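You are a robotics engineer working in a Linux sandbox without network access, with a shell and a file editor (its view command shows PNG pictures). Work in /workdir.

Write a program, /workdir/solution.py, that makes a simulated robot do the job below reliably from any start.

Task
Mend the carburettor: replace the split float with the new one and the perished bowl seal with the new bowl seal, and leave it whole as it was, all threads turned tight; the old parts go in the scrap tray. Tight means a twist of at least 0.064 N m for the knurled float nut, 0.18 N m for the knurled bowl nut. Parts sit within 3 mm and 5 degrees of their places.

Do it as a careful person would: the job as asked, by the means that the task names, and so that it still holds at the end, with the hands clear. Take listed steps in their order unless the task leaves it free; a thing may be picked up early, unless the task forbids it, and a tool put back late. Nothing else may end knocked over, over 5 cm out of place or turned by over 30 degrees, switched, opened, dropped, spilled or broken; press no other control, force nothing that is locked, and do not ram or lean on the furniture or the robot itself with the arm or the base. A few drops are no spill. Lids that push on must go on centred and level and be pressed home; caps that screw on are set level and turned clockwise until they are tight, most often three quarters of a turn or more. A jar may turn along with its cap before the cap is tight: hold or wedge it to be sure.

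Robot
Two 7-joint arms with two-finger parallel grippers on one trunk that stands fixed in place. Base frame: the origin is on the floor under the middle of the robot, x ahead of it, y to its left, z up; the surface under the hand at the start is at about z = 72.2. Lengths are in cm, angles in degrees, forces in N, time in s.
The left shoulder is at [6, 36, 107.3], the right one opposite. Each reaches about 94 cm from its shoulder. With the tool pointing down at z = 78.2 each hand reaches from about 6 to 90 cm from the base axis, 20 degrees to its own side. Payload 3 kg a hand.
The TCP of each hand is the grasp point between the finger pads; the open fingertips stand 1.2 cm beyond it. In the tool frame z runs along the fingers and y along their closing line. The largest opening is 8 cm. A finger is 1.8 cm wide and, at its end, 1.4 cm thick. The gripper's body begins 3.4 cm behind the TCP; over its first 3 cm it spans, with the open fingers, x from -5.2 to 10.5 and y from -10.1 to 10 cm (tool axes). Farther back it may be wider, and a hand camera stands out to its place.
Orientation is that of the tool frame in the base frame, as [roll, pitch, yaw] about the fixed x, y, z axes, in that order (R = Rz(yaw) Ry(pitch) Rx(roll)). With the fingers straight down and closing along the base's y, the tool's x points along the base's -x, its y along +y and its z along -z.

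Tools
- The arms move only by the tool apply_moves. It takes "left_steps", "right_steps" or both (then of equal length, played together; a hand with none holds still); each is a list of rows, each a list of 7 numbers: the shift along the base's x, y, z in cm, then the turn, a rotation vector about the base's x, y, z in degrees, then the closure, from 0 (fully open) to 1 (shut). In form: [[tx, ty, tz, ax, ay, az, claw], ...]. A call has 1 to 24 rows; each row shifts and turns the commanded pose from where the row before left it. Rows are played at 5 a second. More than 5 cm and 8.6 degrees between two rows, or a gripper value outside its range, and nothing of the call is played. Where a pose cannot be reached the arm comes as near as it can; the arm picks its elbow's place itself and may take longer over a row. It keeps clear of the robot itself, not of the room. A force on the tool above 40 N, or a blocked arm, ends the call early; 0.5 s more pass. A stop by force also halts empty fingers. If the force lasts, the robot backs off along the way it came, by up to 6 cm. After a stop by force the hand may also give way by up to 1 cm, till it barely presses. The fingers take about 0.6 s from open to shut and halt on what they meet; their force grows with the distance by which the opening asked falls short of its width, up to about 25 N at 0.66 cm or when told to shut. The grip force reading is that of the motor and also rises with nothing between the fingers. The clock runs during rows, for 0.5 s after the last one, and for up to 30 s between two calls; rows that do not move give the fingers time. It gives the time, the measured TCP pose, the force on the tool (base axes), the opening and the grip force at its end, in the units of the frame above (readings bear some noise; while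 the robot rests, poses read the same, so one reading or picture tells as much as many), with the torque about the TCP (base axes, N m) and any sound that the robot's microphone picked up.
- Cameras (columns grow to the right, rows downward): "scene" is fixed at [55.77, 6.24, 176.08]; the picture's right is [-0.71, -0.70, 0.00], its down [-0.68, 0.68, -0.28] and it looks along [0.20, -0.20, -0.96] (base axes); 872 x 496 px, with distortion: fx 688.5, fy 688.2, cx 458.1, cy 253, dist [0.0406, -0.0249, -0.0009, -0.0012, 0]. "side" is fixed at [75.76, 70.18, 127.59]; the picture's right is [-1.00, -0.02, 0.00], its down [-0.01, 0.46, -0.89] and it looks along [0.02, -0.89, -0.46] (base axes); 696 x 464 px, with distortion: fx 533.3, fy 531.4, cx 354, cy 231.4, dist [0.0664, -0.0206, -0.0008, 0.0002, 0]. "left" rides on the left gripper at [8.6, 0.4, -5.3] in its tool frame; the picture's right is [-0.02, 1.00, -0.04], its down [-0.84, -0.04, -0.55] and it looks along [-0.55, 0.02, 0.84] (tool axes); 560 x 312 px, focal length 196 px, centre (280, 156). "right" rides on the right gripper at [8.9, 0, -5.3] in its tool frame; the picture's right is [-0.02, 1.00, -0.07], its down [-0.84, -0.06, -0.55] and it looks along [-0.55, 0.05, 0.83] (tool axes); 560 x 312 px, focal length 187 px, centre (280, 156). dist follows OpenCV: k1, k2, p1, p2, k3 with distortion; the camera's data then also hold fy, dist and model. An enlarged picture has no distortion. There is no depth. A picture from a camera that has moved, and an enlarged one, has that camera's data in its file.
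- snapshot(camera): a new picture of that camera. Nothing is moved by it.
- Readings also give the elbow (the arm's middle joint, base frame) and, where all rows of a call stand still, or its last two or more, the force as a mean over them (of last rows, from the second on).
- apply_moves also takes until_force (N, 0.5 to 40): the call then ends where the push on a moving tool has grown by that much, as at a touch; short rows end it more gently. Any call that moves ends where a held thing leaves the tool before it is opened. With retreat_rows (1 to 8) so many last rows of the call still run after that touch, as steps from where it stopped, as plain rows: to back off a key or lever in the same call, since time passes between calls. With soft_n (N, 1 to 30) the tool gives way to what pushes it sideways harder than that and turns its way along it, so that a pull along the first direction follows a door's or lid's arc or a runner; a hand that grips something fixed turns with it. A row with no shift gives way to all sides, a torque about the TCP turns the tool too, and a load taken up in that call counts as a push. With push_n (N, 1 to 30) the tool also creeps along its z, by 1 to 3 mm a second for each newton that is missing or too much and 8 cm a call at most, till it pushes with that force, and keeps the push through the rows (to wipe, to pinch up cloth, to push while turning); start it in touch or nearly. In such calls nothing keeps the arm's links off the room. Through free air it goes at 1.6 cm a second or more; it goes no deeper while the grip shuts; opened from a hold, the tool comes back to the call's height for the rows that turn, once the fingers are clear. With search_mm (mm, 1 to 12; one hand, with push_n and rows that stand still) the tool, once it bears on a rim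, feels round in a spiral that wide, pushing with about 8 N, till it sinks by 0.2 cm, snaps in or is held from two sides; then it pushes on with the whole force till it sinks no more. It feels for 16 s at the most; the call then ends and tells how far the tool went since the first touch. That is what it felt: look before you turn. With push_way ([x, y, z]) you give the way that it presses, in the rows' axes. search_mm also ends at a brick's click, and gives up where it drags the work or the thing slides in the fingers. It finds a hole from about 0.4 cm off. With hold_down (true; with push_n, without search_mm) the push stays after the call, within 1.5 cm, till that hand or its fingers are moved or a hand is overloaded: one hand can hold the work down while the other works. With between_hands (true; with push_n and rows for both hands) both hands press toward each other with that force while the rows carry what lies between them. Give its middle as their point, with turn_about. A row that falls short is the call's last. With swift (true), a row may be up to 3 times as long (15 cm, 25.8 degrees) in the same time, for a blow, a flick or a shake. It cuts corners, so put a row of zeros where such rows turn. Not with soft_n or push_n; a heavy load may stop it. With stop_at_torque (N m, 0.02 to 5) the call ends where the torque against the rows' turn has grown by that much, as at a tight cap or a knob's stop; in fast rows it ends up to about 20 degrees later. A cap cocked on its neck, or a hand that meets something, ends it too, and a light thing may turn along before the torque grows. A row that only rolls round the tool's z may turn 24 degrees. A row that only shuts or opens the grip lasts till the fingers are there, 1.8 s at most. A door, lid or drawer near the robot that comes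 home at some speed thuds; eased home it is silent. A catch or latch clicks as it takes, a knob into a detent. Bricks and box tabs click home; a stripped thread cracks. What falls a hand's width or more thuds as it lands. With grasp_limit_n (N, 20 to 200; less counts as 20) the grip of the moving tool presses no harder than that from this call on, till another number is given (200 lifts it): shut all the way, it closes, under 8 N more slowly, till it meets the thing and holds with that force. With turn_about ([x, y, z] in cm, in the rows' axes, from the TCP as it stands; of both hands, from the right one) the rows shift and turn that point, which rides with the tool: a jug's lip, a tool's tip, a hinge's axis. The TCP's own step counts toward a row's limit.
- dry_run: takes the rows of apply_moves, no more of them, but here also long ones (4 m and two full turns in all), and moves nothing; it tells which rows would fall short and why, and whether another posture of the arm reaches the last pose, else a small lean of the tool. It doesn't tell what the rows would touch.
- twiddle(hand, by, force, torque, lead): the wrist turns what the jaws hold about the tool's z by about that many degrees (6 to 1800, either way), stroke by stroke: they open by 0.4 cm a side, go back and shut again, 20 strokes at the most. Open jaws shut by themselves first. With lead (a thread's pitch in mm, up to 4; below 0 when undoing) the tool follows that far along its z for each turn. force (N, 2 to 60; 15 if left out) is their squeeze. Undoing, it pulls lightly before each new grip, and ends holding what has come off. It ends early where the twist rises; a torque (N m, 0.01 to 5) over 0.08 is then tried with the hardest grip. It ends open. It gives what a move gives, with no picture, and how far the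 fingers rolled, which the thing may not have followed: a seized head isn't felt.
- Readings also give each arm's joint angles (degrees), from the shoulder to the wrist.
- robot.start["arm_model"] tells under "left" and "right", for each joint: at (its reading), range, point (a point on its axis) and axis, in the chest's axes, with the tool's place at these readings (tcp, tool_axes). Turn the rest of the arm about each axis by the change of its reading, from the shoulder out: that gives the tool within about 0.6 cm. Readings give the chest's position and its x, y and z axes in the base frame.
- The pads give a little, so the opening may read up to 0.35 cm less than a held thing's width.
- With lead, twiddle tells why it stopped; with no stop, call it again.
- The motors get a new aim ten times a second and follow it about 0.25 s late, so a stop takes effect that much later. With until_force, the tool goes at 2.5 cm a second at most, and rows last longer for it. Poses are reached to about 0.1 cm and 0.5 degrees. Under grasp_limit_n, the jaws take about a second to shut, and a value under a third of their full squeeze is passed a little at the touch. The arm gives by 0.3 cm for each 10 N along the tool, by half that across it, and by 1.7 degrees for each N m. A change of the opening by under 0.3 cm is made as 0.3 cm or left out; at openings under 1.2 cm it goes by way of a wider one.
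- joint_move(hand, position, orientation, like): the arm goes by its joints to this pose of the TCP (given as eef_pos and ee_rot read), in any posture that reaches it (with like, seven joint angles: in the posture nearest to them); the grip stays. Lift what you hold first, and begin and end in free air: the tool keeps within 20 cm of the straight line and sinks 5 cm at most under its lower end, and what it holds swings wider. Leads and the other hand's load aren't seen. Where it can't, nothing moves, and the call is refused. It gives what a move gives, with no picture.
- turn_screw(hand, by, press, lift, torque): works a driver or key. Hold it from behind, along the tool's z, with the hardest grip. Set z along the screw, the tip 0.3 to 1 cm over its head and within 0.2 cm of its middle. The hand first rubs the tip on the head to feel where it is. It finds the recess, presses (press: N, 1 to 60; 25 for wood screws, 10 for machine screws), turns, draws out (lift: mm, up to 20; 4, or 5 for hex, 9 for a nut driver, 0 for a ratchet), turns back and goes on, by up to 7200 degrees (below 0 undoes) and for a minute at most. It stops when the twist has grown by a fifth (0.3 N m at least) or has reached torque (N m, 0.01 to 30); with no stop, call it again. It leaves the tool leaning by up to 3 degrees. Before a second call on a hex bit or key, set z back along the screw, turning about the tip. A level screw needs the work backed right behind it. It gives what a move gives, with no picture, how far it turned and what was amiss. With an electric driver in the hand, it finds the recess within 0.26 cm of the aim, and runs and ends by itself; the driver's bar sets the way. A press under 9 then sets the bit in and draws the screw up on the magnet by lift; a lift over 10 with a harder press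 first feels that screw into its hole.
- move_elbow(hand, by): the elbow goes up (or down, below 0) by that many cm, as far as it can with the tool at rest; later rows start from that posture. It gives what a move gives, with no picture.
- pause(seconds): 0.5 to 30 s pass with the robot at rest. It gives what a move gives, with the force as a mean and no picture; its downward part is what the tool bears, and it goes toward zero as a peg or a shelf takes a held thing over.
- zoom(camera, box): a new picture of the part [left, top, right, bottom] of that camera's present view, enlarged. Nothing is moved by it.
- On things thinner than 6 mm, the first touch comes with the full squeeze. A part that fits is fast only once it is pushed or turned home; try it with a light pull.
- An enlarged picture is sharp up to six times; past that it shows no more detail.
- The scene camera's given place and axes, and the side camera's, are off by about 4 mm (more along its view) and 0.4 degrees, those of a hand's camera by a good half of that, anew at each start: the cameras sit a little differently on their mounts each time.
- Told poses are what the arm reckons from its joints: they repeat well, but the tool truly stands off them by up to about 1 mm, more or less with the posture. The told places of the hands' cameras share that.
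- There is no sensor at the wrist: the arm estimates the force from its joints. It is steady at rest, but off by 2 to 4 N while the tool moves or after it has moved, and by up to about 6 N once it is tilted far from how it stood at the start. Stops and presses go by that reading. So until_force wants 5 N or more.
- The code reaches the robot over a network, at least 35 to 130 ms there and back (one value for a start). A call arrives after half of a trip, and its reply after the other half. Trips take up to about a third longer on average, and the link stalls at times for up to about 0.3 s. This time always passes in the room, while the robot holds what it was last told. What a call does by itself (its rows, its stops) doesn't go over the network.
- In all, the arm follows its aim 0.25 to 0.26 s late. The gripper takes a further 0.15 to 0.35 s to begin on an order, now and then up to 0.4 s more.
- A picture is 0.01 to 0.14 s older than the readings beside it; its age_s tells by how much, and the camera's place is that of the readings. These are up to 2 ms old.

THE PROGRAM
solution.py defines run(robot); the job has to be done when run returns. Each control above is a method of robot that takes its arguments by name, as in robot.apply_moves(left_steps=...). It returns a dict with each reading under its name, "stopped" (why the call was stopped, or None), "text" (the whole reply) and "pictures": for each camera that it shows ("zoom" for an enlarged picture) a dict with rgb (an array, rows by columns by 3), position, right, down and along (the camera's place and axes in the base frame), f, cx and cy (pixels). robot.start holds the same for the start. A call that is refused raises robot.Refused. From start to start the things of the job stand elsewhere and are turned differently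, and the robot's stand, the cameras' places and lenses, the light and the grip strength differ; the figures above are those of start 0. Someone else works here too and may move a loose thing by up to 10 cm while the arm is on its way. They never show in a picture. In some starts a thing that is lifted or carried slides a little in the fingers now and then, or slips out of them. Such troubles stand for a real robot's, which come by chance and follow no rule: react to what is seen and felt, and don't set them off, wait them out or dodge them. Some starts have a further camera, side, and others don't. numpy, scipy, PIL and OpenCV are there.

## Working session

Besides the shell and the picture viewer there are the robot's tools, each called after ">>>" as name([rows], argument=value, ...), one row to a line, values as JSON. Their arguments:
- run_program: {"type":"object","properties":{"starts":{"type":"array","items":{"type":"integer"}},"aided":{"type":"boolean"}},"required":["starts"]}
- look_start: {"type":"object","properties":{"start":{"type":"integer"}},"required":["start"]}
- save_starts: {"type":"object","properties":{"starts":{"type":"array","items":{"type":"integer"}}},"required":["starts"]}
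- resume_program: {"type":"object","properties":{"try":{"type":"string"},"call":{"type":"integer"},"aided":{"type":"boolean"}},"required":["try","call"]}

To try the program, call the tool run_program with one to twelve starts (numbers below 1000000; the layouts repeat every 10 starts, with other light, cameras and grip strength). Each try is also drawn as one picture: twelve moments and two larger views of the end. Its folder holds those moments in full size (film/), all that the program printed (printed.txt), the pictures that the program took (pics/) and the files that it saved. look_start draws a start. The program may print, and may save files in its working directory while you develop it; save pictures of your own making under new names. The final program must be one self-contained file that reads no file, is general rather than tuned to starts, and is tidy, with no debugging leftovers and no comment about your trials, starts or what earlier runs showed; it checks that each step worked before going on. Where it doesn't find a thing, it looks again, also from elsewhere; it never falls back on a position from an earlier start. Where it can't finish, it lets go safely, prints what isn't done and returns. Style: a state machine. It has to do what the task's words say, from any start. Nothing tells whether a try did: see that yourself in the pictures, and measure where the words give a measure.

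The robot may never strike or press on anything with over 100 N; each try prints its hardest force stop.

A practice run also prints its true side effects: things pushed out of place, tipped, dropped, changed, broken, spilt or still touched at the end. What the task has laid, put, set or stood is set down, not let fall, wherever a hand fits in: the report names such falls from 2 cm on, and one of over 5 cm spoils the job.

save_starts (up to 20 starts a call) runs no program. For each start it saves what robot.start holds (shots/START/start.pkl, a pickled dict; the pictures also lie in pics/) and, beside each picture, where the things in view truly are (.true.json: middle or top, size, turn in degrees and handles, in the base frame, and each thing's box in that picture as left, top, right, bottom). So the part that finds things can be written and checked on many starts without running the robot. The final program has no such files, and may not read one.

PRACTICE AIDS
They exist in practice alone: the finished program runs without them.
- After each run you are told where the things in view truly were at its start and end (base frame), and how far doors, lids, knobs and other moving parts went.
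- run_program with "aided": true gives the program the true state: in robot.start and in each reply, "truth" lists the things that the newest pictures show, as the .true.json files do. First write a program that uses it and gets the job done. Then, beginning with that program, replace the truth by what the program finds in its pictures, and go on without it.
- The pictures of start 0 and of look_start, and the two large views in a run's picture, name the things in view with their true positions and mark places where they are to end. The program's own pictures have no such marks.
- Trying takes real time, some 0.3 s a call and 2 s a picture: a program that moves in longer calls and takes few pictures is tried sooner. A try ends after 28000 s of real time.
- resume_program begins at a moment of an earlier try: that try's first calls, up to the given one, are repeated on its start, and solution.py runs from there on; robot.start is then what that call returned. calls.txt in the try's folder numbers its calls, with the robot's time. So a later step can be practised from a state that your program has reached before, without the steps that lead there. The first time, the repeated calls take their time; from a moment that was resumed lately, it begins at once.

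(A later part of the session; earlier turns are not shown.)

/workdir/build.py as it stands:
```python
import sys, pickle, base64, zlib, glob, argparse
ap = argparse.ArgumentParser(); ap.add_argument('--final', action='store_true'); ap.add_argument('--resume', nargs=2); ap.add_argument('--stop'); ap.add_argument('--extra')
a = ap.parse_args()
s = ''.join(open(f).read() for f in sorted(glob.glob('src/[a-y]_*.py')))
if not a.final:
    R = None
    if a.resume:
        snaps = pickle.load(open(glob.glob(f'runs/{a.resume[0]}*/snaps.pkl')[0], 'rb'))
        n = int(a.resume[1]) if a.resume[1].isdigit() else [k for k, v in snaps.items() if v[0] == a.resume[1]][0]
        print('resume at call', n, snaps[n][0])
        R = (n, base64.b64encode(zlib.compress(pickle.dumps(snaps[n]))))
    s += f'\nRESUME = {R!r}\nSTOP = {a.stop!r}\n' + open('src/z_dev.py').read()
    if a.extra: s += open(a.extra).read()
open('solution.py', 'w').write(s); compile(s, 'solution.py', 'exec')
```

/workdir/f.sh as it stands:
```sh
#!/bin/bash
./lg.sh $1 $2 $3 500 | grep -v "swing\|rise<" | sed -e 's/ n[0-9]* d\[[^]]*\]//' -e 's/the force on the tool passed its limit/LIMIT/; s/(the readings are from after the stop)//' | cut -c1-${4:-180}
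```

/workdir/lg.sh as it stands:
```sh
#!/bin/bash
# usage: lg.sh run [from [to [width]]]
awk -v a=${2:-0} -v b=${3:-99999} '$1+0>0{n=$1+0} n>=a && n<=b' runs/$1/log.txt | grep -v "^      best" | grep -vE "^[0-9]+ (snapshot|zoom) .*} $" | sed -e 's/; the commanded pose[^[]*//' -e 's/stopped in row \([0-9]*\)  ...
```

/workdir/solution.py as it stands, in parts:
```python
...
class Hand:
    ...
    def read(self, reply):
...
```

View /workdir/v/room.png

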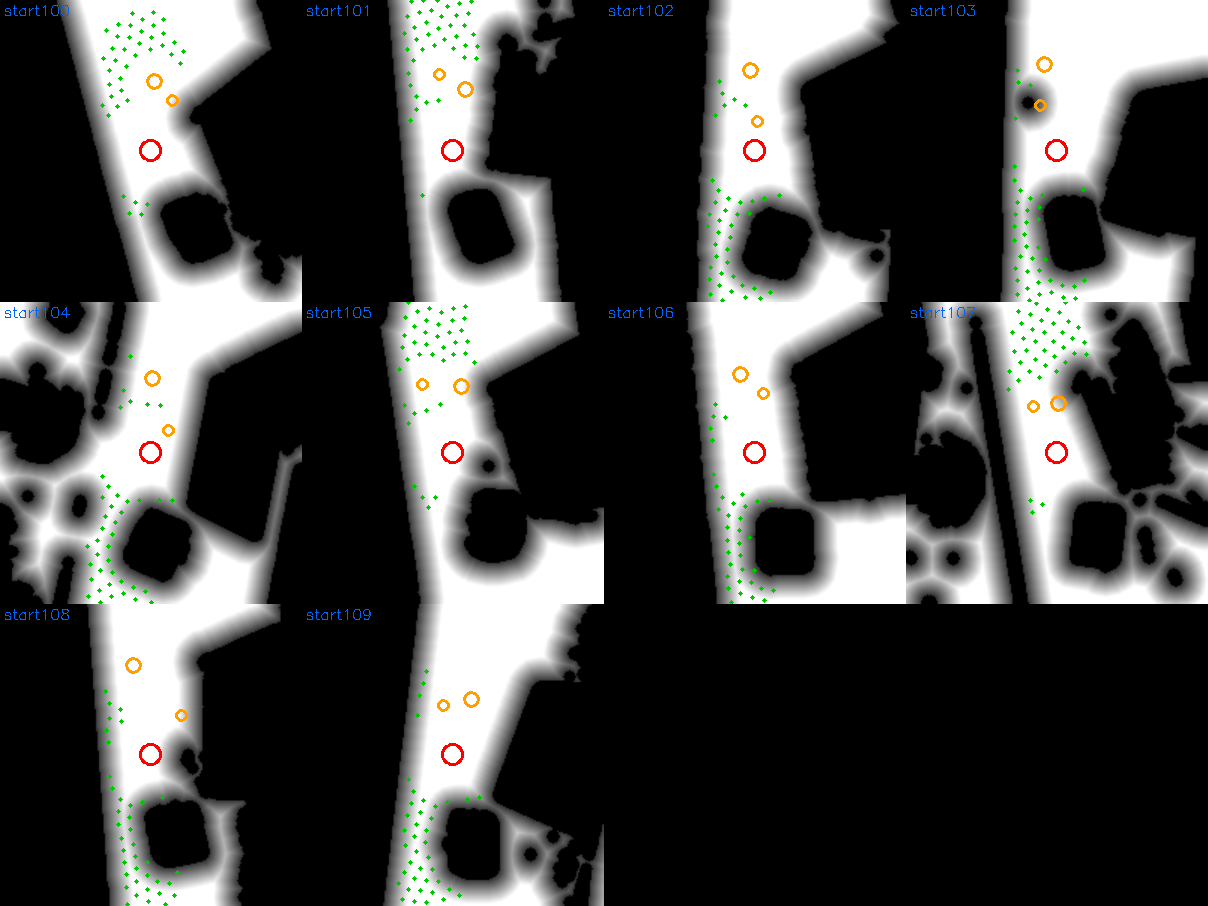

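```bash
cd /workdir && python3 build.py
```

```text
(no output)
```

>>> run_program(starts=[103,112,113,114,115,116,117,118,119,120,121,123], aided=true)

```text
start 103: the program ran to its end; ended at 964 s after 496 calls; force stops 0; side effects: none; picture: runs/057_start103/film.png
truly, at the start (base frame, cm): new bowl seal middle [68.9, -19.8, 73.1], turned -70.0 degrees; new float middle [67.4, -6.0, 73.7], turned -85.0 degrees; float bowl middle [72.3, 8.7, 82.4], turned -88.0 degrees; fibre washer middle [72.3, 8.7, 84.8], turned -88.0 degrees; knurled bowl nut middle [72.3, 8.7, 85.9], turned 173.0 degrees; perished bowl seal middle [72.3, 8.7, 80.0], turned -88.0 degrees; carb scrap top [79.0, 36.0, 73.2], turned -102.0 degrees; scrap tray middle [79.0, 36.0, 73.9], turned -102.0 degrees
truly, at the end (base frame, cm): new bowl seal middle [72.4, 8.6, 80.0], turned -48.0 degrees; new float middle [72.4, 8.7, 81.7], turned -71.0 degrees; float bowl middle [72.3, 8.6, 82.4], turned -48.0 degrees; fibre washer middle [72.4, 8.6, 84.8], turned -88.0 degrees; knurled bowl nut middle [72.3, 8.7, 85.8], turned 163.0 degrees; split float middle [76.8, 33.1, 74.1], turned 109.0 degrees; perished bowl seal middle [79.1, 40.0, 73.4], turned -20.0 degrees; carb scrap top [79.0, 36.0, 73.2], turned -102.0 degrees
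The carburettor is mended, and the old parts are in the scrap tray.
real 1155

start 112: the program ran to its end; ended at 993 s after 512 calls; force stops 0; side effects: none; picture: runs/057_start112/film.png
truly, at the start (base frame, cm): new bowl seal middle [72.9, -16.9, 72.5], turned -98.0 degrees; new float middle [75.3, 0.1, 73.1], turned -109.0 degrees; float bowl middle [73.9, 9.5, 81.3], turned -87.0 degrees; fibre washer middle [73.9, 9.5, 83.5], turned -87.0 degrees; knurled bowl nut middle [73.9, 9.5, 84.7], turned -17.0 degrees; perished bowl seal middle [73.9, 9.5, 79.0], turned -87.0 degrees; carb scrap top [81.5, 40.5, 72.8], turned -74.0 degrees; scrap tray middle [81.5, 40.5, 73.5], turned -74.0 degrees
truly, at the end (base frame, cm): new bowl seal middle [74.0, 9.4, 79.0], turned -75.0 degrees; new float middle [73.9, 9.5, 80.6], turned -86.0 degrees; float bowl middle [73.9, 9.4, 81.3], turned -17.0 degrees; fibre washer middle [73.9, 9.4, 83.5], turned -130.0 degrees; knurled bowl nut middle [73.9, 9.5, 84.5], turned 140.0 degrees; split float middle [81.0, 36.1, 73.6], turned 128.0 degrees; perished bowl seal middle [79.8, 43.2, 73.0], turned -61.0 degrees; carb scrap top [81.5, 40.5, 72.8], turned -74.0 degrees
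429 Trouble in 'start the bowl nut': the fingers shut to 0.0 cm instead of on the bowl nut
The carburettor is mended, and the old parts are in the scrap tray.
real 1163

start 113: the program ran to its end; ended at 967 s after 501 calls; force stops 1, the hardest at 40 N; side effects: none; picture: runs/057_start113/film.png
truly, at the start (base frame, cm): new bowl seal middle [68.9, -19.8, 73.1], turned -70.0 degrees; new float middle [67.4, -6.0, 73.7], turned -85.0 degrees; float bowl middle [72.3, 8.7, 82.4], turned -88.0 degrees; fibre washer middle [72.3, 8.7, 84.8], turned -88.0 degrees; knurled bowl nut middle [72.3, 8.7, 85.9], turned 173.0 degrees; perished bowl seal middle [72.3, 8.7, 80.0], turned -88.0 degrees; carb scrap top [78.9, 36.0, 73.2], turned -102.0 degrees; scrap tray middle [78.9, 36.0, 73.9], turned -102.0 degrees
truly, at the end (base frame, cm): new bowl seal middle [72.4, 8.6, 80.0], turned -46.0 degrees; new float middle [72.2, 8.7, 81.7], turned -72.0 degrees; float bowl middle [72.4, 8.6, 82.4], turned -88.0 degrees; fibre washer middle [72.3, 8.7, 84.8], turned -89.0 degrees; knurled bowl nut middle [72.3, 8.7, 85.8], turned 144.0 degrees; split float middle [77.4, 32.7, 74.1], turned 109.0 degrees; perished bowl seal middle [79.6, 39.6, 73.4], turned -77.0 degrees; carb scrap top [79.0, 36.0, 73.2], turned -102.0 degrees
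The carburettor is mended, and the old parts are in the scrap tray.
real 1179

start 114: the program ran to its end; ended at 894 s after 475 calls; force stops 0; side effects: none; picture: runs/057_start114/film.png
truly, at the start (base frame, cm): new bowl seal middle [73.2, -4.1, 72.9], turned -104.0 degrees; new float middle [78.4, 13.4, 73.5], turned -132.0 degrees; float bowl middle [72.4, 20.6, 81.8], turned -79.0 degrees; fibre washer middle [72.4, 20.6, 84.1], turned -79.0 degrees; knurled bowl nut middle [72.4, 20.6, 85.1], turned 38.0 degrees; perished bowl seal middle [72.4, 20.6, 79.5], turned -79.0 degrees; carb scrap top [75.2, 51.0, 73.1], turned -67.0 degrees
truly, at the end (base frame, cm): new bowl seal middle [72.5, 20.6, 79.5], turned -87.0 degrees; new float middle [72.5, 20.6, 81.1], turned -176.0 degrees; float bowl middle [72.5, 20.6, 81.8], turned -40.0 degrees; fibre washer middle [72.5, 20.6, 84.1], turned -123.0 degrees; knurled bowl nut middle [72.4, 20.6, 85.1], turned -129.0 degrees; split float middle [74.4, 47.2, 73.9], turned 136.0 degrees; perished bowl seal middle [72.5, 53.8, 73.3], turned -34.0 degrees; carb scrap top [75.2, 51.0, 73.1], turned -67.0 degrees
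206 Trouble in 'scrap the perished seal': the fingers shut to 0.0 cm instead of on the perished bowl seal
The carburettor is mended, and the old parts are in the scrap tray.
real 1063

start 115: the program ran to its end; ended at 914 s after 476 calls; force stops 0; side effects: none; picture: runs/057_start115/film.png
truly, at the start (base frame, cm): new bowl seal middle [77.1, -29.1, 72.7], turned -109.0 degrees; new float middle [64.2, -29.9, 73.3], turned -91.0 degrees; float bowl middle [74.0, -7.5, 81.5], turned -99.0 degrees; fibre washer middle [74.0, -7.5, 83.8], turned -99.0 degrees; knurled bowl nut middle [74.0, -7.5, 84.8], turned -99.0 degrees; perished bowl seal middle [74.0, -7.5, 79.3], turned -99.0 degrees; carb scrap top [88.2, 16.1, 72.9], turned -88.0 degrees; scrap tray middle [88.2, 16.1, 73.7], turned -88.0 degrees
truly, at the end (base frame, cm): new bowl seal middle [74.0, -7.5, 79.3], turned -93.0 degrees; new float middle [73.9, -7.5, 80.9], turned -74.0 degrees; float bowl middle [74.0, -7.5, 81.5], turned -99.0 degrees; fibre washer middle [73.9, -7.5, 83.8], turned -93.0 degrees; knurled bowl nut middle [74.0, -7.5, 84.8], turned 70.0 degrees; split float middle [87.1, 12.4, 73.8], turned -89.0 degrees; perished bowl seal middle [87.5, 19.9, 73.1], turned -52.0 degrees; carb scrap top [88.1, 16.1, 72.9], turned -87.0 degrees
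The carburettor is mended, and the old parts are in the scrap tray.
real 1092

start 116: the program ran to its end; ended at 957 s after 495 calls; force stops 0; side effects: none; picture: runs/057_start116/film.png
truly, at the start (base frame, cm): new bowl seal middle [70.4, -26.7, 73.0], turned -88.0 degrees; new float middle [78.1, -20.3, 73.6], turned -144.0 degrees; float bowl middle [74.8, -0.9, 82.1], turned -95.0 degrees; fibre washer middle [74.8, -0.9, 84.4], turned -95.0 degrees; knurled bowl nut middle [74.8, -0.9, 85.6], turned 88.0 degrees; perished bowl seal middle [74.8, -0.9, 79.7], turned -95.0 degrees; carb scrap top [85.9, 28.4, 73.1], turned -92.0 degrees
truly, at the end (base frame, cm): new bowl seal middle [74.9, -0.8, 79.7], turned -66.0 degrees; new float middle [74.8, -0.8, 81.4], turned -130.0 degrees; float bowl middle [74.7, -0.8, 82.1], turned -96.0 degrees; fibre washer middle [74.8, -0.8, 84.4], turned -166.0 degrees; knurled bowl nut middle [74.8, -0.9, 85.4], turned -149.0 degrees; split float middle [84.4, 25.0, 74.0], turned -73.0 degrees; perished bowl seal middle [85.3, 31.9, 73.3], turned -124.0 degrees; carb scrap top [85.9, 28.4, 73.1], turned -92.0 degrees
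399 Trouble in 'fit the fibre washer': the part slipped out of the fingers
The carburettor is mended, and the old parts are in the scrap tray.
real 1111

start 117: the program ran to its end; ended at 905 s after 473 calls; force stops 0; side effects: none; picture: runs/057_start117/film.png
truly, at the start (base frame, cm): new bowl seal middle [73.5, -24.8, 73.2], turned -85.0 degrees; new float middle [65.0, -23.9, 73.8], turned -87.0 degrees; float bowl middle [72.6, -8.5, 82.5], turned -99.0 degrees; fibre washer middle [72.6, -8.5, 85.0], turned -99.0 degrees; knurled bowl nut middle [72.6, -8.5, 86.1], turned 164.0 degrees; perished bowl seal middle [72.6, -8.5, 80.1], turned -99.0 degrees; carb scrap top [87.3, 18.7, 73.3], turned -83.0 degrees
truly, at the end (base frame, cm): new bowl seal middle [72.7, -8.5, 80.1], turned -113.0 degrees; new float middle [72.7, -8.5, 81.8], turned -168.0 degrees; float bowl middle [72.5, -8.5, 82.5], turned -99.0 degrees; fibre washer middle [72.6, -8.5, 85.0], turned -99.0 degrees; knurled bowl nut middle [72.6, -8.5, 86.0], turned -13.0 degrees; split float middle [85.4, 15.4, 74.2], turned -70.0 degrees; perished bowl seal middle [85.6, 22.6, 73.5], turned -17.0 degrees; carb scrap top [87.2, 18.7, 73.3], turned -83.0 degrees
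The carburettor is mended, and the old parts are in the scrap tray.
real 1074

start 118: the program ran to its end; ended at 1015 s after 503 calls; force stops 0; side effects: none; picture: runs/057_start118/film.png
truly, at the start (base frame, cm): new bowl seal middle [68.2, -29.1, 71.7], turned -69.0 degrees; new float middle [84.3, -12.5, 72.3], turned -110.0 degrees; float bowl middle [73.8, 0.5, 80.6], turned -95.0 degrees; knurled bowl nut middle [73.8, 0.5, 83.9], turned -95.0 degrees; perished bowl seal middle [73.8, 0.5, 78.3], turned -95.0 degrees; carb scrap top [84.0, 27.1, 71.9], turned -103.0 degrees
truly, at the end (base frame, cm): new bowl seal middle [73.8, 0.5, 78.3], turned -40.0 degrees; new float middle [73.8, 0.5, 79.9], turned -80.0 degrees; float bowl middle [73.8, 0.5, 80.6], turned -90.0 degrees; knurled bowl nut middle [73.8, 0.5, 83.9], turned 45.0 degrees; split float middle [81.6, 23.4, 72.7], turned 100.0 degrees; perished bowl seal middle [84.1, 30.0, 72.1], turned -69.0 degrees; carb scrap top [84.0, 27.1, 71.9], turned -103.0 degrees
The carburettor is mended, and the old parts are in the scrap tray.
real 1245

start 119: the program ran to its end; ended at 882 s after 466 calls; force stops 0; side effects: none; picture: runs/057_start119/film.png
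truly, at the start (base frame, cm): new bowl seal middle [80.2, -4.8, 71.2], turned -112.0 degrees; new float middle [70.8, -2.6, 71.8], turned -96.0 degrees; float bowl middle [73.7, 13.8, 80.0], turned -84.0 degrees; fibre washer middle [73.7, 13.8, 82.3], turned -84.0 degrees; knurled bowl nut middle [73.7, 13.8, 83.4], turned -76.0 degrees; perished bowl seal middle [73.7, 13.8, 77.7], turned -84.0 degrees; carb scrap top [81.6, 43.8, 71.4], turned -90.0 degrees
truly, at the end (base frame, cm): new bowl seal middle [73.8, 13.7, 77.7], turned -85.0 degrees; new float middle [73.8, 13.8, 79.4], turned -93.0 degrees; float bowl middle [73.7, 13.8, 80.0], turned -5.0 degrees; fibre washer middle [73.7, 13.8, 82.3], turned -86.0 degrees; knurled bowl nut middle [73.7, 13.8, 83.3], turned -175.0 degrees; split float middle [79.5, 40.1, 72.2], turned 115.0 degrees; perished bowl seal middle [80.2, 46.9, 71.6], turned -64.0 degrees; carb scrap top [81.6, 43.8, 71.4], turned -90.0 degrees
The carburettor is mended, and the old parts are in the scrap tray.
real 1050

start 120: the program ran to its end; ended at 1038 s after 505 calls; force stops 0; side effects: none; picture: runs/057_start120/film.png
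truly, at the start (base frame, cm): new bowl seal middle [72.4, -37.3, 72.4], turned -91.0 degrees; new float middle [78.5, -31.0, 73.0], turned -96.0 degrees; float bowl middle [71.2, -14.6, 80.7], turned -105.0 degrees; fibre washer middle [71.2, -14.6, 82.8], turned -105.0 degrees; knurled bowl nut middle [71.2, -14.6, 83.9], turned 50.0 degrees; perished bowl seal middle [71.2, -14.6, 78.6], turned -105.0 degrees; carb scrap top [88.2, 11.3, 72.6], turned -113.0 degrees
truly, at the end (base frame, cm): new bowl seal middle [71.2, -14.6, 78.6], turned -71.0 degrees; new float middle [71.2, -14.6, 80.1], turned -115.0 degrees; float bowl middle [71.2, -14.6, 80.7], turned -135.0 degrees; fibre washer middle [71.1, -14.6, 82.9], turned -92.0 degrees; knurled bowl nut middle [71.2, -14.6, 83.8], turned 56.0 degrees; split float middle [85.2, 8.8, 73.3], turned -112.0 degrees; perished bowl seal middle [88.8, 14.5, 72.8], turned 100.0 degrees; carb scrap top [88.0, 11.4, 72.6], turned -113.0 degrees
239 Trouble in 'take off the perished seal': the part slipped out of the fingers
The carburettor is mended, and the old parts are in the scrap tray.
real 1286

start 121: the program ran to its end; ended at 991 s after 501 calls; force stops 0; side effects: none; picture: runs/057_start121/film.png
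truly, at the start (base frame, cm): new bowl seal middle [79.2, -23.8, 71.6], turned -63.0 degrees; new float middle [70.2, -28.8, 72.2], turned -82.0 degrees; float bowl middle [74.6, -3.4, 80.2], turned -95.0 degrees; knurled bowl nut middle [74.6, -3.4, 83.5], turned -95.0 degrees; perished bowl seal middle [74.6, -3.4, 78.0], turned -95.0 degrees; carb scrap top [84.7, 21.8, 71.8], turned -111.0 degrees; scrap tray middle [84.7, 21.8, 72.5], turned -111.0 degrees
truly, at the end (base frame, cm): new bowl seal middle [74.6, -3.4, 78.0], turned -30.0 degrees; new float middle [74.6, -3.5, 79.6], turned -63.0 degrees; float bowl middle [74.5, -3.4, 80.3], turned -95.0 degrees; knurled bowl nut middle [74.6, -3.4, 83.5], turned -126.0 degrees; split float middle [82.3, 18.9, 72.6], turned -114.0 degrees; perished bowl seal middle [85.6, 25.2, 72.0], turned -139.0 degrees; carb scrap top [84.8, 21.8, 71.8], turned -111.0 degrees
208 Trouble in 'scrap the split float': the fingers shut to 0.0 cm instead of on the split float
The carburettor is mended, and the old parts are in the scrap tray.
real 1158

start 123: the program ran to its end; ended at 936 s after 486 calls; force stops 0; side effects: none; picture: runs/057_start123/film.png
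truly, at the start (base frame, cm): new bowl seal middle [68.9, -19.8, 73.1], turned -70.0 degrees; new float middle [67.4, -6.0, 73.7], turned -85.0 degrees; float bowl middle [72.3, 8.7, 82.4], turned -88.0 degrees; fibre washer middle [72.3, 8.7, 84.8], turned -88.0 degrees; knurled bowl nut middle [72.3, 8.7, 85.9], turned 173.0 degrees; perished bowl seal middle [72.3, 8.7, 80.0], turned -88.0 degrees; carb scrap top [79.0, 36.0, 73.2], turned -102.0 degrees
truly, at the end (base frame, cm): new bowl seal middle [72.3, 8.6, 80.0], turned -50.0 degrees; new float middle [72.4, 8.6, 81.7], turned -72.0 degrees; float bowl middle [72.3, 8.6, 82.4], turned -57.0 degrees; fibre washer middle [72.3, 8.7, 84.8], turned -90.0 degrees; knurled bowl nut middle [72.3, 8.7, 85.8], turned 154.0 degrees; split float middle [76.3, 32.7, 74.1], turned 109.0 degrees; perished bowl seal middle [78.5, 39.7, 73.4], turned -99.0 degrees; carb scrap top [79.0, 36.0, 73.2], turned -102.0 degrees
The carburettor is mended, and the old parts are in the scrap tray.
real 1105
```

```bash
cd /workdir && ./f.sh 057_start112 417 429 200 | cut -c1-200; echo; ./f.sh 057_start114 200 208 200; echo;  ./f.sh 057_start121 200 208 200
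```

```text
417 travel<approach<pick L o4.4  p [69.24,27.89,89.94] a [63.2,0.2,-0.2] F [0.9,-0.6,0.9] w 4.38  
  SPOT bowl nut 0.81 table [69.04,27.61] floor 0.0  None
420 move<glide<pick L o4.4  p [69.05,27.61,77.05] a [63,0.2,-0.2] F [0.7,0,0.9] w 4.38   [bowl nut [73.2,33.2,73.1] t0 y123]
421 feel<lower<pick L o4.4 uf5.0 p [69.06,27.6,73.72] a [62.9,0.2,-0.2] F [0.3,-1,1.9] w 4.38  
422 grip<pick<fetch L o0.0  p [69.06,27.62,73.71] a [62.9,0.2,-0.2] F [0.3,-1,1.7] w 0.0  
423 grip<pick<fetch L o4.4  p [69.05,27.63,73.71] a [62.9,0.2,-0.2] F [0.3,-1,1.7] w 4.44  
424 move<pick<fetch L o4.4  p [69,27.58,73.94] a [-27.7,0.1,0.1] F [-0.1,-0.3,0.3] w 4.44  
425 move<pick<fetch L o4.4  p [69.03,27.63,73.92] a [-27,-0.4,0.1] F [-0.5,-0.9,0.3] w 4.44  
426 move<pick<fetch L o4.4  p [69.08,27.6,74.04] a [-27.5,0.1,0.1] F [0.3,-0.8,0.9] w 4.44  
427 feel<lower<pick L o4.4 uf5.0 p [69.11,27.58,73.73] a [-27.5,0.1,0.1] F [0.9,-0.7,1.2] w 4.44  
428 grip<hold<pick L o0.0  p [69.09,27.57,73.7] a [-27.5,0.1,-0.3] F [0.4,-1,0.7] w 0.0  
429 grip<hold<pick L o4.4  p [69.09,27.57,73.7] a [-27.6,0.1,-0.3] F [0.4,-0.9,0.7] w 4.41  
!!!!! TROUBLE start the bowl nut the fingers shut to 0.0 cm instead of on the bowl nut

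  SPOT OS 0.92 table [57.58,32.35] floor 0.0  None
202 move<glide<pick L o2.5  p [58.33,29.87,77.44] a [-164.3,-0.3,0.2] F [0.7,0.1,0.3] w 2.46   [OS [58.6,26.2,72.9] t0 y102]
203 feel<lower<lower L o2.5 uf5.0 p [58.37,29.86,74.59] a [-164.3,-0.3,0.2] F [0.9,0.2,1.8] w 2.46   [OS [58.9,23.8,72.9] t0 y101]
204 feel<lower<pick L o2.5 uf5.0 p [58.36,29.86,73.92] a [-164.3,-0.3,0.1] F [1.5,-0.3,2.3] w 2.46 r8 TOUCH
205 grip<hold<pick L o0.0  p [58.35,29.86,73.91] a [-164.3,-0.3,0.1] F [1.1,-0.3,2.2] w 0.0  
206 grip<hold<pick L o2.5  p [58.35,29.86,73.91] a [-164.3,-0.3,0.1] F [1.3,-0.2,2.3] w 2.5  
!!!!! TROUBLE scrap the perished seal the fingers shut to 0.0 cm instead of on the OS
207 feel<recover L o2.5 uf20 p [58.33,29.87,76.85] a [-164.3,-0.2,0.1] F [-0.1,1.1,0] w 2.5  
208 move<glide<rise L o2.5  p [58.3,29.85,90.36] a [-164.2,-0.2,0.2] F [-1.7,0.3,0.8] w 2.5  
===== take off the perished seal call 208 axis [72.47,20.6] table 72.75 size 1.069 front 192.0 real 469

201 travel<approach<pick L o5.9  p [64.15,11.77,88.81] a [-177.6,0.1,-0.1] F [0.3,0,1.9] w 5.9  
202 travel<approach<pick L o5.9  p [64.31,11.75,88.75] a [167.3,-0,-0.1] F [-0.4,0,2.5] w 5.9  
  SPOT split float 0.89 table [64.12,11.67] floor 0.0  None
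205 move<glide<pick L o5.9  p [64.1,11.6,76.22] a [167.5,0.1,-0.1] F [-0.7,-2.1,2] w 5.9   [split float [61,5.4,72.2] t0 y-80]
206 feel<lower<pick L o5.9 uf5.0 p [64.12,11.66,73.19] a [167.5,-0,-0.1] F [-1.1,0.1,1.8] w 5.9   [split float [60.3,4.1,72.2] t0 y-80]
207 grip<hold<pick L o0.0  p [64.12,11.66,73.2] a [167.5,-0,-0.1] F [-1.2,0,1.7] w 0.0  
208 grip<hold<pick L o5.9  p [64.12,11.66,73.2] a [167.5,-0,-0.1] F [-1.1,0.1,1.8] w 5.92  
!!!!! TROUBLE scrap the split float the fingers shut to 0.0 cm instead of on the split float
```

```bash
cd /workdir && ls runs | tail -2 && rm -rf src_v6 && cp -r src src_v6 && cat > unused.py <<'EOF'
import ast, re, collections
s = open('solution.py').read(); t = ast.parse(s)
names = set()
for n in ast.walk(t):
    if isinstance(n, (ast.FunctionDef, ast.ClassDef)): names.add(n.name)
    if isinstance(n, ast.Name) and isinstance(n.ctx, ast.Store) and n.id.isupper(): names.add(n.id)
    if isinstance(n, ast.Attribute) and isinstance(n.ctx, ast.Store): names.add(n.attr)
    if isinstance(n, ast.alias): names.add(n.asname or n.name)
loads = collections.Counter()
for n in ast.walk(t):
    if isinstance(n, ast.Name) and isinstance(n.ctx, ast.Load): loads[n.id] += 1
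    if isinstance(n, ast.Attribute) and isinstance(n.ctx, ast.Load): loads[n.attr] += 1
print('unused:', [n for n in names if not loads[n]])
for f in ast.walk(t):
    if isinstance(f, ast.FunctionDef):
        used = {n.id for n in ast.walk(f) if isinstance(n, ast.Name) and isinstance(n.ctx, ast.Load)}
        st = {n.id for n in ast.walk(f) if isinstance(n, ast.Name) and isinstance(n.ctx, ast.Store)} | {a.arg for a in f.args.args}
        if st - used - {'_', 'self'}: print(f.name, st - used - {'_', 'self'})
print('long:', [i + 1 for i, l in enumerate(s.split('\n')) if len(l) > 120])
EOF
python3 build.py --final && python3 unused.py && python3 build.py --extra x4.py
```

```text
057_start121
057_start123
unused: ['run']
long: []
```

>>> run_program(starts=[130,131,132,133,134,135,136,137,138,139], aided=true)

```text
start 130: the program ran to its end; ended at 1100 s after 578 calls; force stops 0; side effects: none; picture: runs/058_start130/film.png
truly, at the start (base frame, cm): new bowl seal middle [72.4, -37.3, 72.4], turned -91.0 degrees; new float middle [78.5, -30.9, 73.0], turned -96.0 degrees; float bowl middle [71.2, -14.6, 80.7], turned -105.0 degrees; knurled bowl nut middle [71.2, -14.6, 83.9], turned 50.0 degrees; perished bowl seal middle [71.2, -14.6, 78.6], turned -105.0 degrees; carb scrap top [88.2, 11.4, 72.6], turned -113.0 degrees; scrap tray middle [88.2, 11.4, 73.3], turned -113.0 degrees
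truly, at the end (base frame, cm): new bowl seal middle [71.2, -14.7, 78.6], turned -115.0 degrees; new float middle [71.2, -14.6, 80.1], turned -80.0 degrees; float bowl middle [71.2, -14.6, 80.7], turned -123.0 degrees; knurled bowl nut middle [71.2, -14.6, 83.8], turned 41.0 degrees; split float middle [86.1, 8.6, 73.3], turned -142.0 degrees; perished bowl seal middle [89.8, 14.3, 72.8], turned 73.0 degrees; carb scrap top [88.2, 11.3, 72.6], turned -113.0 degrees
INJECT float nut 3.7 25.3 | 185 Trouble in 'take off the float nut': the part slipped out of the fingers
INJECT perished bowl seal 10.7 0.1 | 239 Trouble in 'take off the perished seal': the part slipped out of the fingers
332 Trouble in 'fit the new float': the fingers shut to 0.0 cm instead of on the new float
INJECT float nut 2.0 29.2 | INJECT float bowl 13.9 0.1 | 478 Trouble in 'fit the bowl': the part slipped out of the fingers
The carburettor is mended, and the old parts are in the scrap tray.
real 1274

start 131: the program ran to its end; ended at 975 s after 501 calls; force stops 0; side effects: none; picture: runs/058_start131/film.png
truly, at the start (base frame, cm): new bowl seal middle [79.2, -23.8, 71.6], turned -63.0 degrees; new float middle [70.2, -28.8, 72.2], turned -82.0 degrees; float bowl middle [74.6, -3.4, 80.2], turned -95.0 degrees; knurled bowl nut middle [74.6, -3.4, 83.5], turned -95.0 degrees; perished bowl seal middle [74.6, -3.4, 78.0], turned -95.0 degrees; carb scrap top [84.7, 21.8, 71.8], turned -111.0 degrees; scrap tray middle [84.7, 21.8, 72.5], turned -111.0 degrees
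truly, at the end (base frame, cm): new bowl seal middle [74.7, -3.5, 78.0], turned -30.0 degrees; new float middle [74.7, -3.5, 79.6], turned -63.0 degrees; float bowl middle [74.6, -3.5, 80.3], turned -96.0 degrees; knurled bowl nut middle [74.6, -3.4, 83.5], turned -47.0 degrees; split float middle [82.2, 18.4, 72.6], turned -84.0 degrees; perished bowl seal middle [85.6, 24.8, 72.0], turned -147.0 degrees; carb scrap top [84.8, 21.8, 71.8], turned -111.0 degrees
INJECT float nut 1.2 40.3 | The carburettor is mended, and the old parts are in the scrap tray.
real 1142

start 132: the program ran to its end; ended at 931 s after 479 calls; force stops 0; side effects: none; picture: runs/058_start132/film.png
truly, at the start (base frame, cm): new bowl seal middle [72.9, -16.9, 72.5], turned -98.0 degrees; new float middle [75.3, 0.1, 73.1], turned -109.0 degrees; float bowl middle [73.9, 9.5, 81.3], turned -87.0 degrees; fibre washer middle [73.9, 9.5, 83.5], turned -87.0 degrees; knurled bowl nut middle [73.9, 9.5, 84.7], turned -17.0 degrees; perished bowl seal middle [73.9, 9.5, 79.0], turned -87.0 degrees; carb scrap top [81.5, 40.5, 72.8], turned -74.0 degrees
truly, at the end (base frame, cm): new bowl seal middle [73.9, 9.4, 79.0], turned -78.0 degrees; new float middle [73.9, 9.5, 80.6], turned -96.0 degrees; float bowl middle [73.9, 9.5, 81.3], turned 12.0 degrees; fibre washer middle [73.9, 9.5, 83.5], turned -89.0 degrees; knurled bowl nut middle [73.9, 9.5, 84.5], turned 168.0 degrees; split float middle [80.8, 36.9, 73.6], turned 130.0 degrees; perished bowl seal middle [79.5, 43.7, 73.0], turned 106.0 degrees; carb scrap top [81.5, 40.6, 72.8], turned -74.0 degrees
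INJECT float bowl 4.0 43.4 | The carburettor is mended, and the old parts are in the scrap tray.
real 1085

start 133: the program ran to its end; ended at 1005 s after 532 calls; force stops 0; side effects: none; picture: runs/058_start133/film.png
truly, at the start (base frame, cm): new bowl seal middle [68.9, -19.8, 73.1], turned -70.0 degrees; new float middle [67.4, -6.0, 73.7], turned -85.0 degrees; float bowl middle [72.3, 8.7, 82.4], turned -88.0 degrees; fibre washer middle [72.3, 8.7, 84.8], turned -88.0 degrees; knurled bowl nut middle [72.3, 8.7, 85.9], turned 173.0 degrees; perished bowl seal middle [72.3, 8.7, 80.0], turned -88.0 degrees; carb scrap top [79.0, 36.0, 73.2], turned -102.0 degrees
truly, at the end (base frame, cm): new bowl seal middle [72.4, 8.7, 80.0], turned -39.0 degrees; new float middle [72.3, 8.6, 81.7], turned -54.0 degrees; float bowl middle [72.2, 8.7, 82.4], turned -88.0 degrees; fibre washer middle [72.3, 8.6, 84.8], turned -89.0 degrees; knurled bowl nut middle [72.3, 8.7, 85.8], turned -108.0 degrees; split float middle [79.5, 31.8, 74.1], turned 98.0 degrees; perished bowl seal middle [78.9, 39.7, 73.4], turned 31.0 degrees; carb scrap top [79.0, 36.0, 73.2], turned -102.0 degrees
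213 Trouble in 'scrap the perished seal': the part slipped out of the fingers
INJECT perished bowl seal 3.1 29.1 | 233 Trouble in 'scrap the perished seal': the part slipped out of the fingers
INJECT bowl nut 3.7 19.4 | 463 Trouble in 'start the bowl nut': the part slipped out of the fingers
The carburettor is mended, and the old parts are in the scrap tray.
real 1134

start 134: the program ran to its end; ended at 1074 s after 578 calls; force stops 0; side effects: none; picture: runs/058_start134/film.png
truly, at the start (base frame, cm): new bowl seal middle [73.2, -4.2, 72.9], turned -104.0 degrees; new float middle [78.4, 13.4, 73.5], turned -132.0 degrees; float bowl middle [72.4, 20.6, 81.8], turned -79.0 degrees; knurled bowl nut middle [72.4, 20.6, 85.1], turned 38.0 degrees; perished bowl seal middle [72.4, 20.6, 79.5], turned -79.0 degrees; carb scrap top [75.2, 51.0, 73.1], turned -67.0 degrees
truly, at the end (base frame, cm): new bowl seal middle [72.5, 20.6, 79.5], turned -28.0 degrees; float bowl middle [72.4, 20.6, 81.8], turned -139.0 degrees; knurled bowl nut middle [72.4, 20.6, 85.1], turned -144.0 degrees; split float middle [74.9, 47.2, 73.9], turned -79.0 degrees; perished bowl seal middle [72.9, 53.8, 73.3], turned -52.0 degrees; carb scrap top [75.3, 51.0, 73.1], turned -67.0 degrees
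INJECT float bowl 4.3 17.8 | INJECT split float 6.9 20.2 | 175 Trouble in 'scrap the split float': the part slipped out of the fingers
INJECT new bowl seal 11.9 2.7 | 261 Trouble in 'lay on the new seal': the part slipped out of the fingers
281 Trouble in 'press the new seal home': the part slipped out of the fingers
INJECT float bowl 6.0 19.2 | 455 Trouble in 'fit the bowl': the part slipped out of the fingers
The carburettor is mended, and the old parts are in the scrap tray.
real 1219

start 135: the program ran to its end; ended at 1025 s after 519 calls; force stops 0; side effects: none; picture: runs/058_start135/film.png
truly, at the start (base frame, cm): new bowl seal middle [77.1, -29.1, 72.7], turned -109.0 degrees; new float middle [64.2, -29.9, 73.3], turned -91.0 degrees; float bowl middle [74.0, -7.5, 81.5], turned -99.0 degrees; knurled bowl nut middle [74.0, -7.5, 84.8], turned -99.0 degrees; perished bowl seal middle [74.0, -7.5, 79.3], turned -99.0 degrees; carb scrap top [88.2, 16.1, 72.9], turned -88.0 degrees
truly, at the end (base frame, cm): new bowl seal middle [73.9, -7.5, 79.3], turned -91.0 degrees; new float middle [74.0, -7.5, 80.9], turned -74.0 degrees; float bowl middle [73.9, -7.5, 81.5], turned -99.0 degrees; knurled bowl nut middle [74.0, -7.5, 84.8], turned 70.0 degrees; split float middle [86.3, 12.6, 73.8], turned -81.0 degrees; perished bowl seal middle [87.2, 20.0, 73.1], turned -52.0 degrees; carb scrap top [88.1, 16.1, 72.9], turned -88.0 degrees
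INJECT float bowl 4.6 18.7 | 193 Trouble in 'scrap the split float': the fingers shut to 0.0 cm instead of on the split float
INJECT new float 9.1 0.0 | INJECT float bowl 14.2 0.1 | 419 Trouble in 'fit the bowl': the part slipped out of the fingers
The carburettor is mended, and the old parts are in the scrap tray.
real 1162

start 136: the program ran to its end; ended at 1352 s after 699 calls; force stops 0; side effects: none; picture: runs/058_start136/film.png
truly, at the start (base frame, cm): new bowl seal middle [70.4, -26.7, 73.0], turned -88.0 degrees; new float middle [78.1, -20.3, 73.6], turned -144.0 degrees; float bowl middle [74.8, -0.8, 82.1], turned -95.0 degrees; fibre washer middle [74.8, -0.8, 84.4], turned -95.0 degrees; knurled bowl nut middle [74.8, -0.8, 85.6], turned 88.0 degrees; perished bowl seal middle [74.8, -0.8, 79.7], turned -95.0 degrees; carb scrap top [85.9, 28.4, 73.1], turned -92.0 degrees; scrap tray middle [85.9, 28.4, 73.8], turned -92.0 degrees
truly, at the end (base frame, cm): new bowl seal middle [74.9, -0.8, 79.7], turned 176.0 degrees; new float middle [74.8, -0.9, 81.4], turned -134.0 degrees; float bowl middle [74.8, -0.9, 82.1], turned -12.0 degrees; fibre washer middle [74.8, -0.9, 84.4], turned -128.0 degrees; knurled bowl nut middle [74.8, -0.8, 85.4], turned -151.0 degrees; split float middle [83.6, 24.8, 74.0], turned -73.0 degrees; perished bowl seal middle [84.4, 31.8, 73.3], turned -156.0 degrees; carb scrap top [85.9, 28.4, 73.1], turned -92.0 degrees
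INJECT float bowl 6.2 19.2 | 112 Trouble in 'take off the bowl': the part slipped out of the fingers
INJECT split float 3.0 18.9 | 178 Trouble in 'scrap the split float': the part slipped out of the fingers
INJECT new bowl seal 12.6 2.8 | 261 Trouble in 'lay on the new seal': the part slipped out of the fingers
279 Trouble in 'press the new seal home': the fingers shut to 5.37 cm instead of on the new bowl seal
297 Trouble in 'press the new seal home': the part slipped out of the fingers
315 Trouble in 'press the new seal home': the part slipped out of the fingers
INJECT fibre washer 13.3 0.0 | 576 Trouble in 'fit the fibre washer': the part slipped out of the fingers
INJECT bowl nut 15.4 0.1 | 609 Trouble in 'start the bowl nut': the part slipped out of the fingers
The carburettor is mended, and the old parts are in the scrap tray.
real 1524

start 137: the program ran to its end; ended at 932 s after 492 calls; force stops 0; side effects: none; picture: runs/058_start137/film.png
truly, at the start (base frame, cm): new bowl seal middle [73.5, -24.8, 73.2], turned -85.0 degrees; new float middle [65.0, -23.9, 73.8], turned -87.0 degrees; float bowl middle [72.6, -8.5, 82.5], turned -99.0 degrees; fibre washer middle [72.6, -8.5, 85.0], turned -99.0 degrees; knurled bowl nut middle [72.6, -8.5, 86.1], turned 164.0 degrees; perished bowl seal middle [72.6, -8.5, 80.1], turned -99.0 degrees; carb scrap top [87.3, 18.7, 73.3], turned -83.0 degrees; scrap tray middle [87.3, 18.7, 74.0], turned -83.0 degrees
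truly, at the end (base frame, cm): new bowl seal middle [72.7, -8.5, 80.1], turned -112.0 degrees; new float middle [72.6, -8.5, 81.8], turned -167.0 degrees; float bowl middle [72.6, -8.5, 82.5], turned -100.0 degrees; fibre washer middle [72.7, -8.4, 85.0], turned -97.0 degrees; knurled bowl nut middle [72.6, -8.5, 86.0], turned -9.0 degrees; split float middle [85.1, 15.2, 74.2], turned -97.0 degrees; perished bowl seal middle [85.9, 22.4, 73.5], turned 162.0 degrees; carb scrap top [87.3, 18.7, 73.3], turned -83.0 degrees
192 Trouble in 'scrap the split float': the fingers shut to 0.0 cm instead of on the split float
INJECT perished bowl seal 10.9 14.3 | 233 Trouble in 'take off the perished seal': the part slipped out of the fingers
The carburettor is mended, and the old parts are in the scrap tray.
real 1079

start 138: the program ran to its end; ended at 997 s after 493 calls; force stops 0; side effects: none; picture: runs/058_start138/film.png
truly, at the start (base frame, cm): new bowl seal middle [68.2, -29.1, 71.7], turned -69.0 degrees; new float middle [84.3, -12.5, 72.3], turned -110.0 degrees; float bowl middle [73.8, 0.5, 80.6], turned -94.0 degrees; knurled bowl nut middle [73.8, 0.5, 83.9], turned -94.0 degrees; perished bowl seal middle [73.8, 0.5, 78.3], turned -94.0 degrees; carb scrap top [84.0, 27.1, 71.9], turned -103.0 degrees
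truly, at the end (base frame, cm): new bowl seal middle [73.8, 0.4, 78.3], turned -34.0 degrees; new float middle [73.9, 0.6, 79.9], turned -103.0 degrees; float bowl middle [73.8, 0.5, 80.6], turned -4.0 degrees; knurled bowl nut middle [73.8, 0.5, 83.9], turned 62.0 degrees; split float middle [81.3, 23.7, 72.7], turned 101.0 degrees; perished bowl seal middle [83.5, 30.4, 72.1], turned -76.0 degrees; carb scrap top [84.0, 27.1, 71.9], turned -103.0 degrees
The carburettor is mended, and the old parts are in the scrap tray.
real 1180

start 139: the program ran to its end; ended at 918 s after 483 calls; force stops 0; side effects: none; picture: runs/058_start139/film.png
truly, at the start (base frame, cm): new bowl seal middle [80.2, -4.8, 71.2], turned -112.0 degrees; new float middle [70.8, -2.6, 71.8], turned -96.0 degrees; float bowl middle [73.7, 13.8, 80.0], turned -84.0 degrees; fibre washer middle [73.7, 13.8, 82.3], turned -84.0 degrees; knurled bowl nut middle [73.7, 13.8, 83.4], turned -76.0 degrees; perished bowl seal middle [73.7, 13.8, 77.7], turned -84.0 degrees; carb scrap top [81.6, 43.8, 71.4], turned -90.0 degrees
truly, at the end (base frame, cm): new bowl seal middle [73.8, 13.7, 77.7], turned -92.0 degrees; new float middle [73.8, 13.7, 79.4], turned -93.0 degrees; float bowl middle [73.8, 13.8, 80.0], turned 2.0 degrees; fibre washer middle [73.7, 13.8, 82.3], turned -88.0 degrees; knurled bowl nut middle [73.7, 13.8, 83.3], turned -171.0 degrees; split float middle [80.2, 39.8, 72.2], turned 80.0 degrees; perished bowl seal middle [81.2, 46.9, 71.6], turned -65.0 degrees; carb scrap top [81.6, 43.8, 71.4], turned -90.0 degrees
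INJECT fibre washer 2.0 28.5 | 90 Trouble in 'take off the fibre washer': the part slipped out of the fingers
INJECT float bowl 4.9 41.6 | 106 Trouble in 'take off the bowl': the part slipped out of the fingers
INJECT split float 5.0 20.2 | 174 Trouble in 'scrap the split float': the part slipped out of the fingers
INJECT perished bowl seal 1.5 26.1 | The carburettor is mended, and the old parts are in the scrap tray.
real 1051
```

```bash
cd /workdir && python3 build.py --final && python3 unused.py && grep -nE "truth|open\(|pickle|log\.txt|INJECT|RESUME" solution.py; md5sum solution.py; ls runs | sed 's/.*start//' | sort -nu | tr '\n' ' '
```

```text
unused: ['run']
long: []
d1e9fe2d22a25d335d1a24378a6a5546  solution.py
0 1 2 3 4 5 6 7 8 9 10 11 12 13 14 15 16 17 18 19 20 21 22 23 24 25 26 27 28 29 100 101 102 103 104 105 106 107 108 109 110 111 112 113 114 115 116 117 118 119 120 121 123 130 131 132 133 134 135 136 137 138 139 
```

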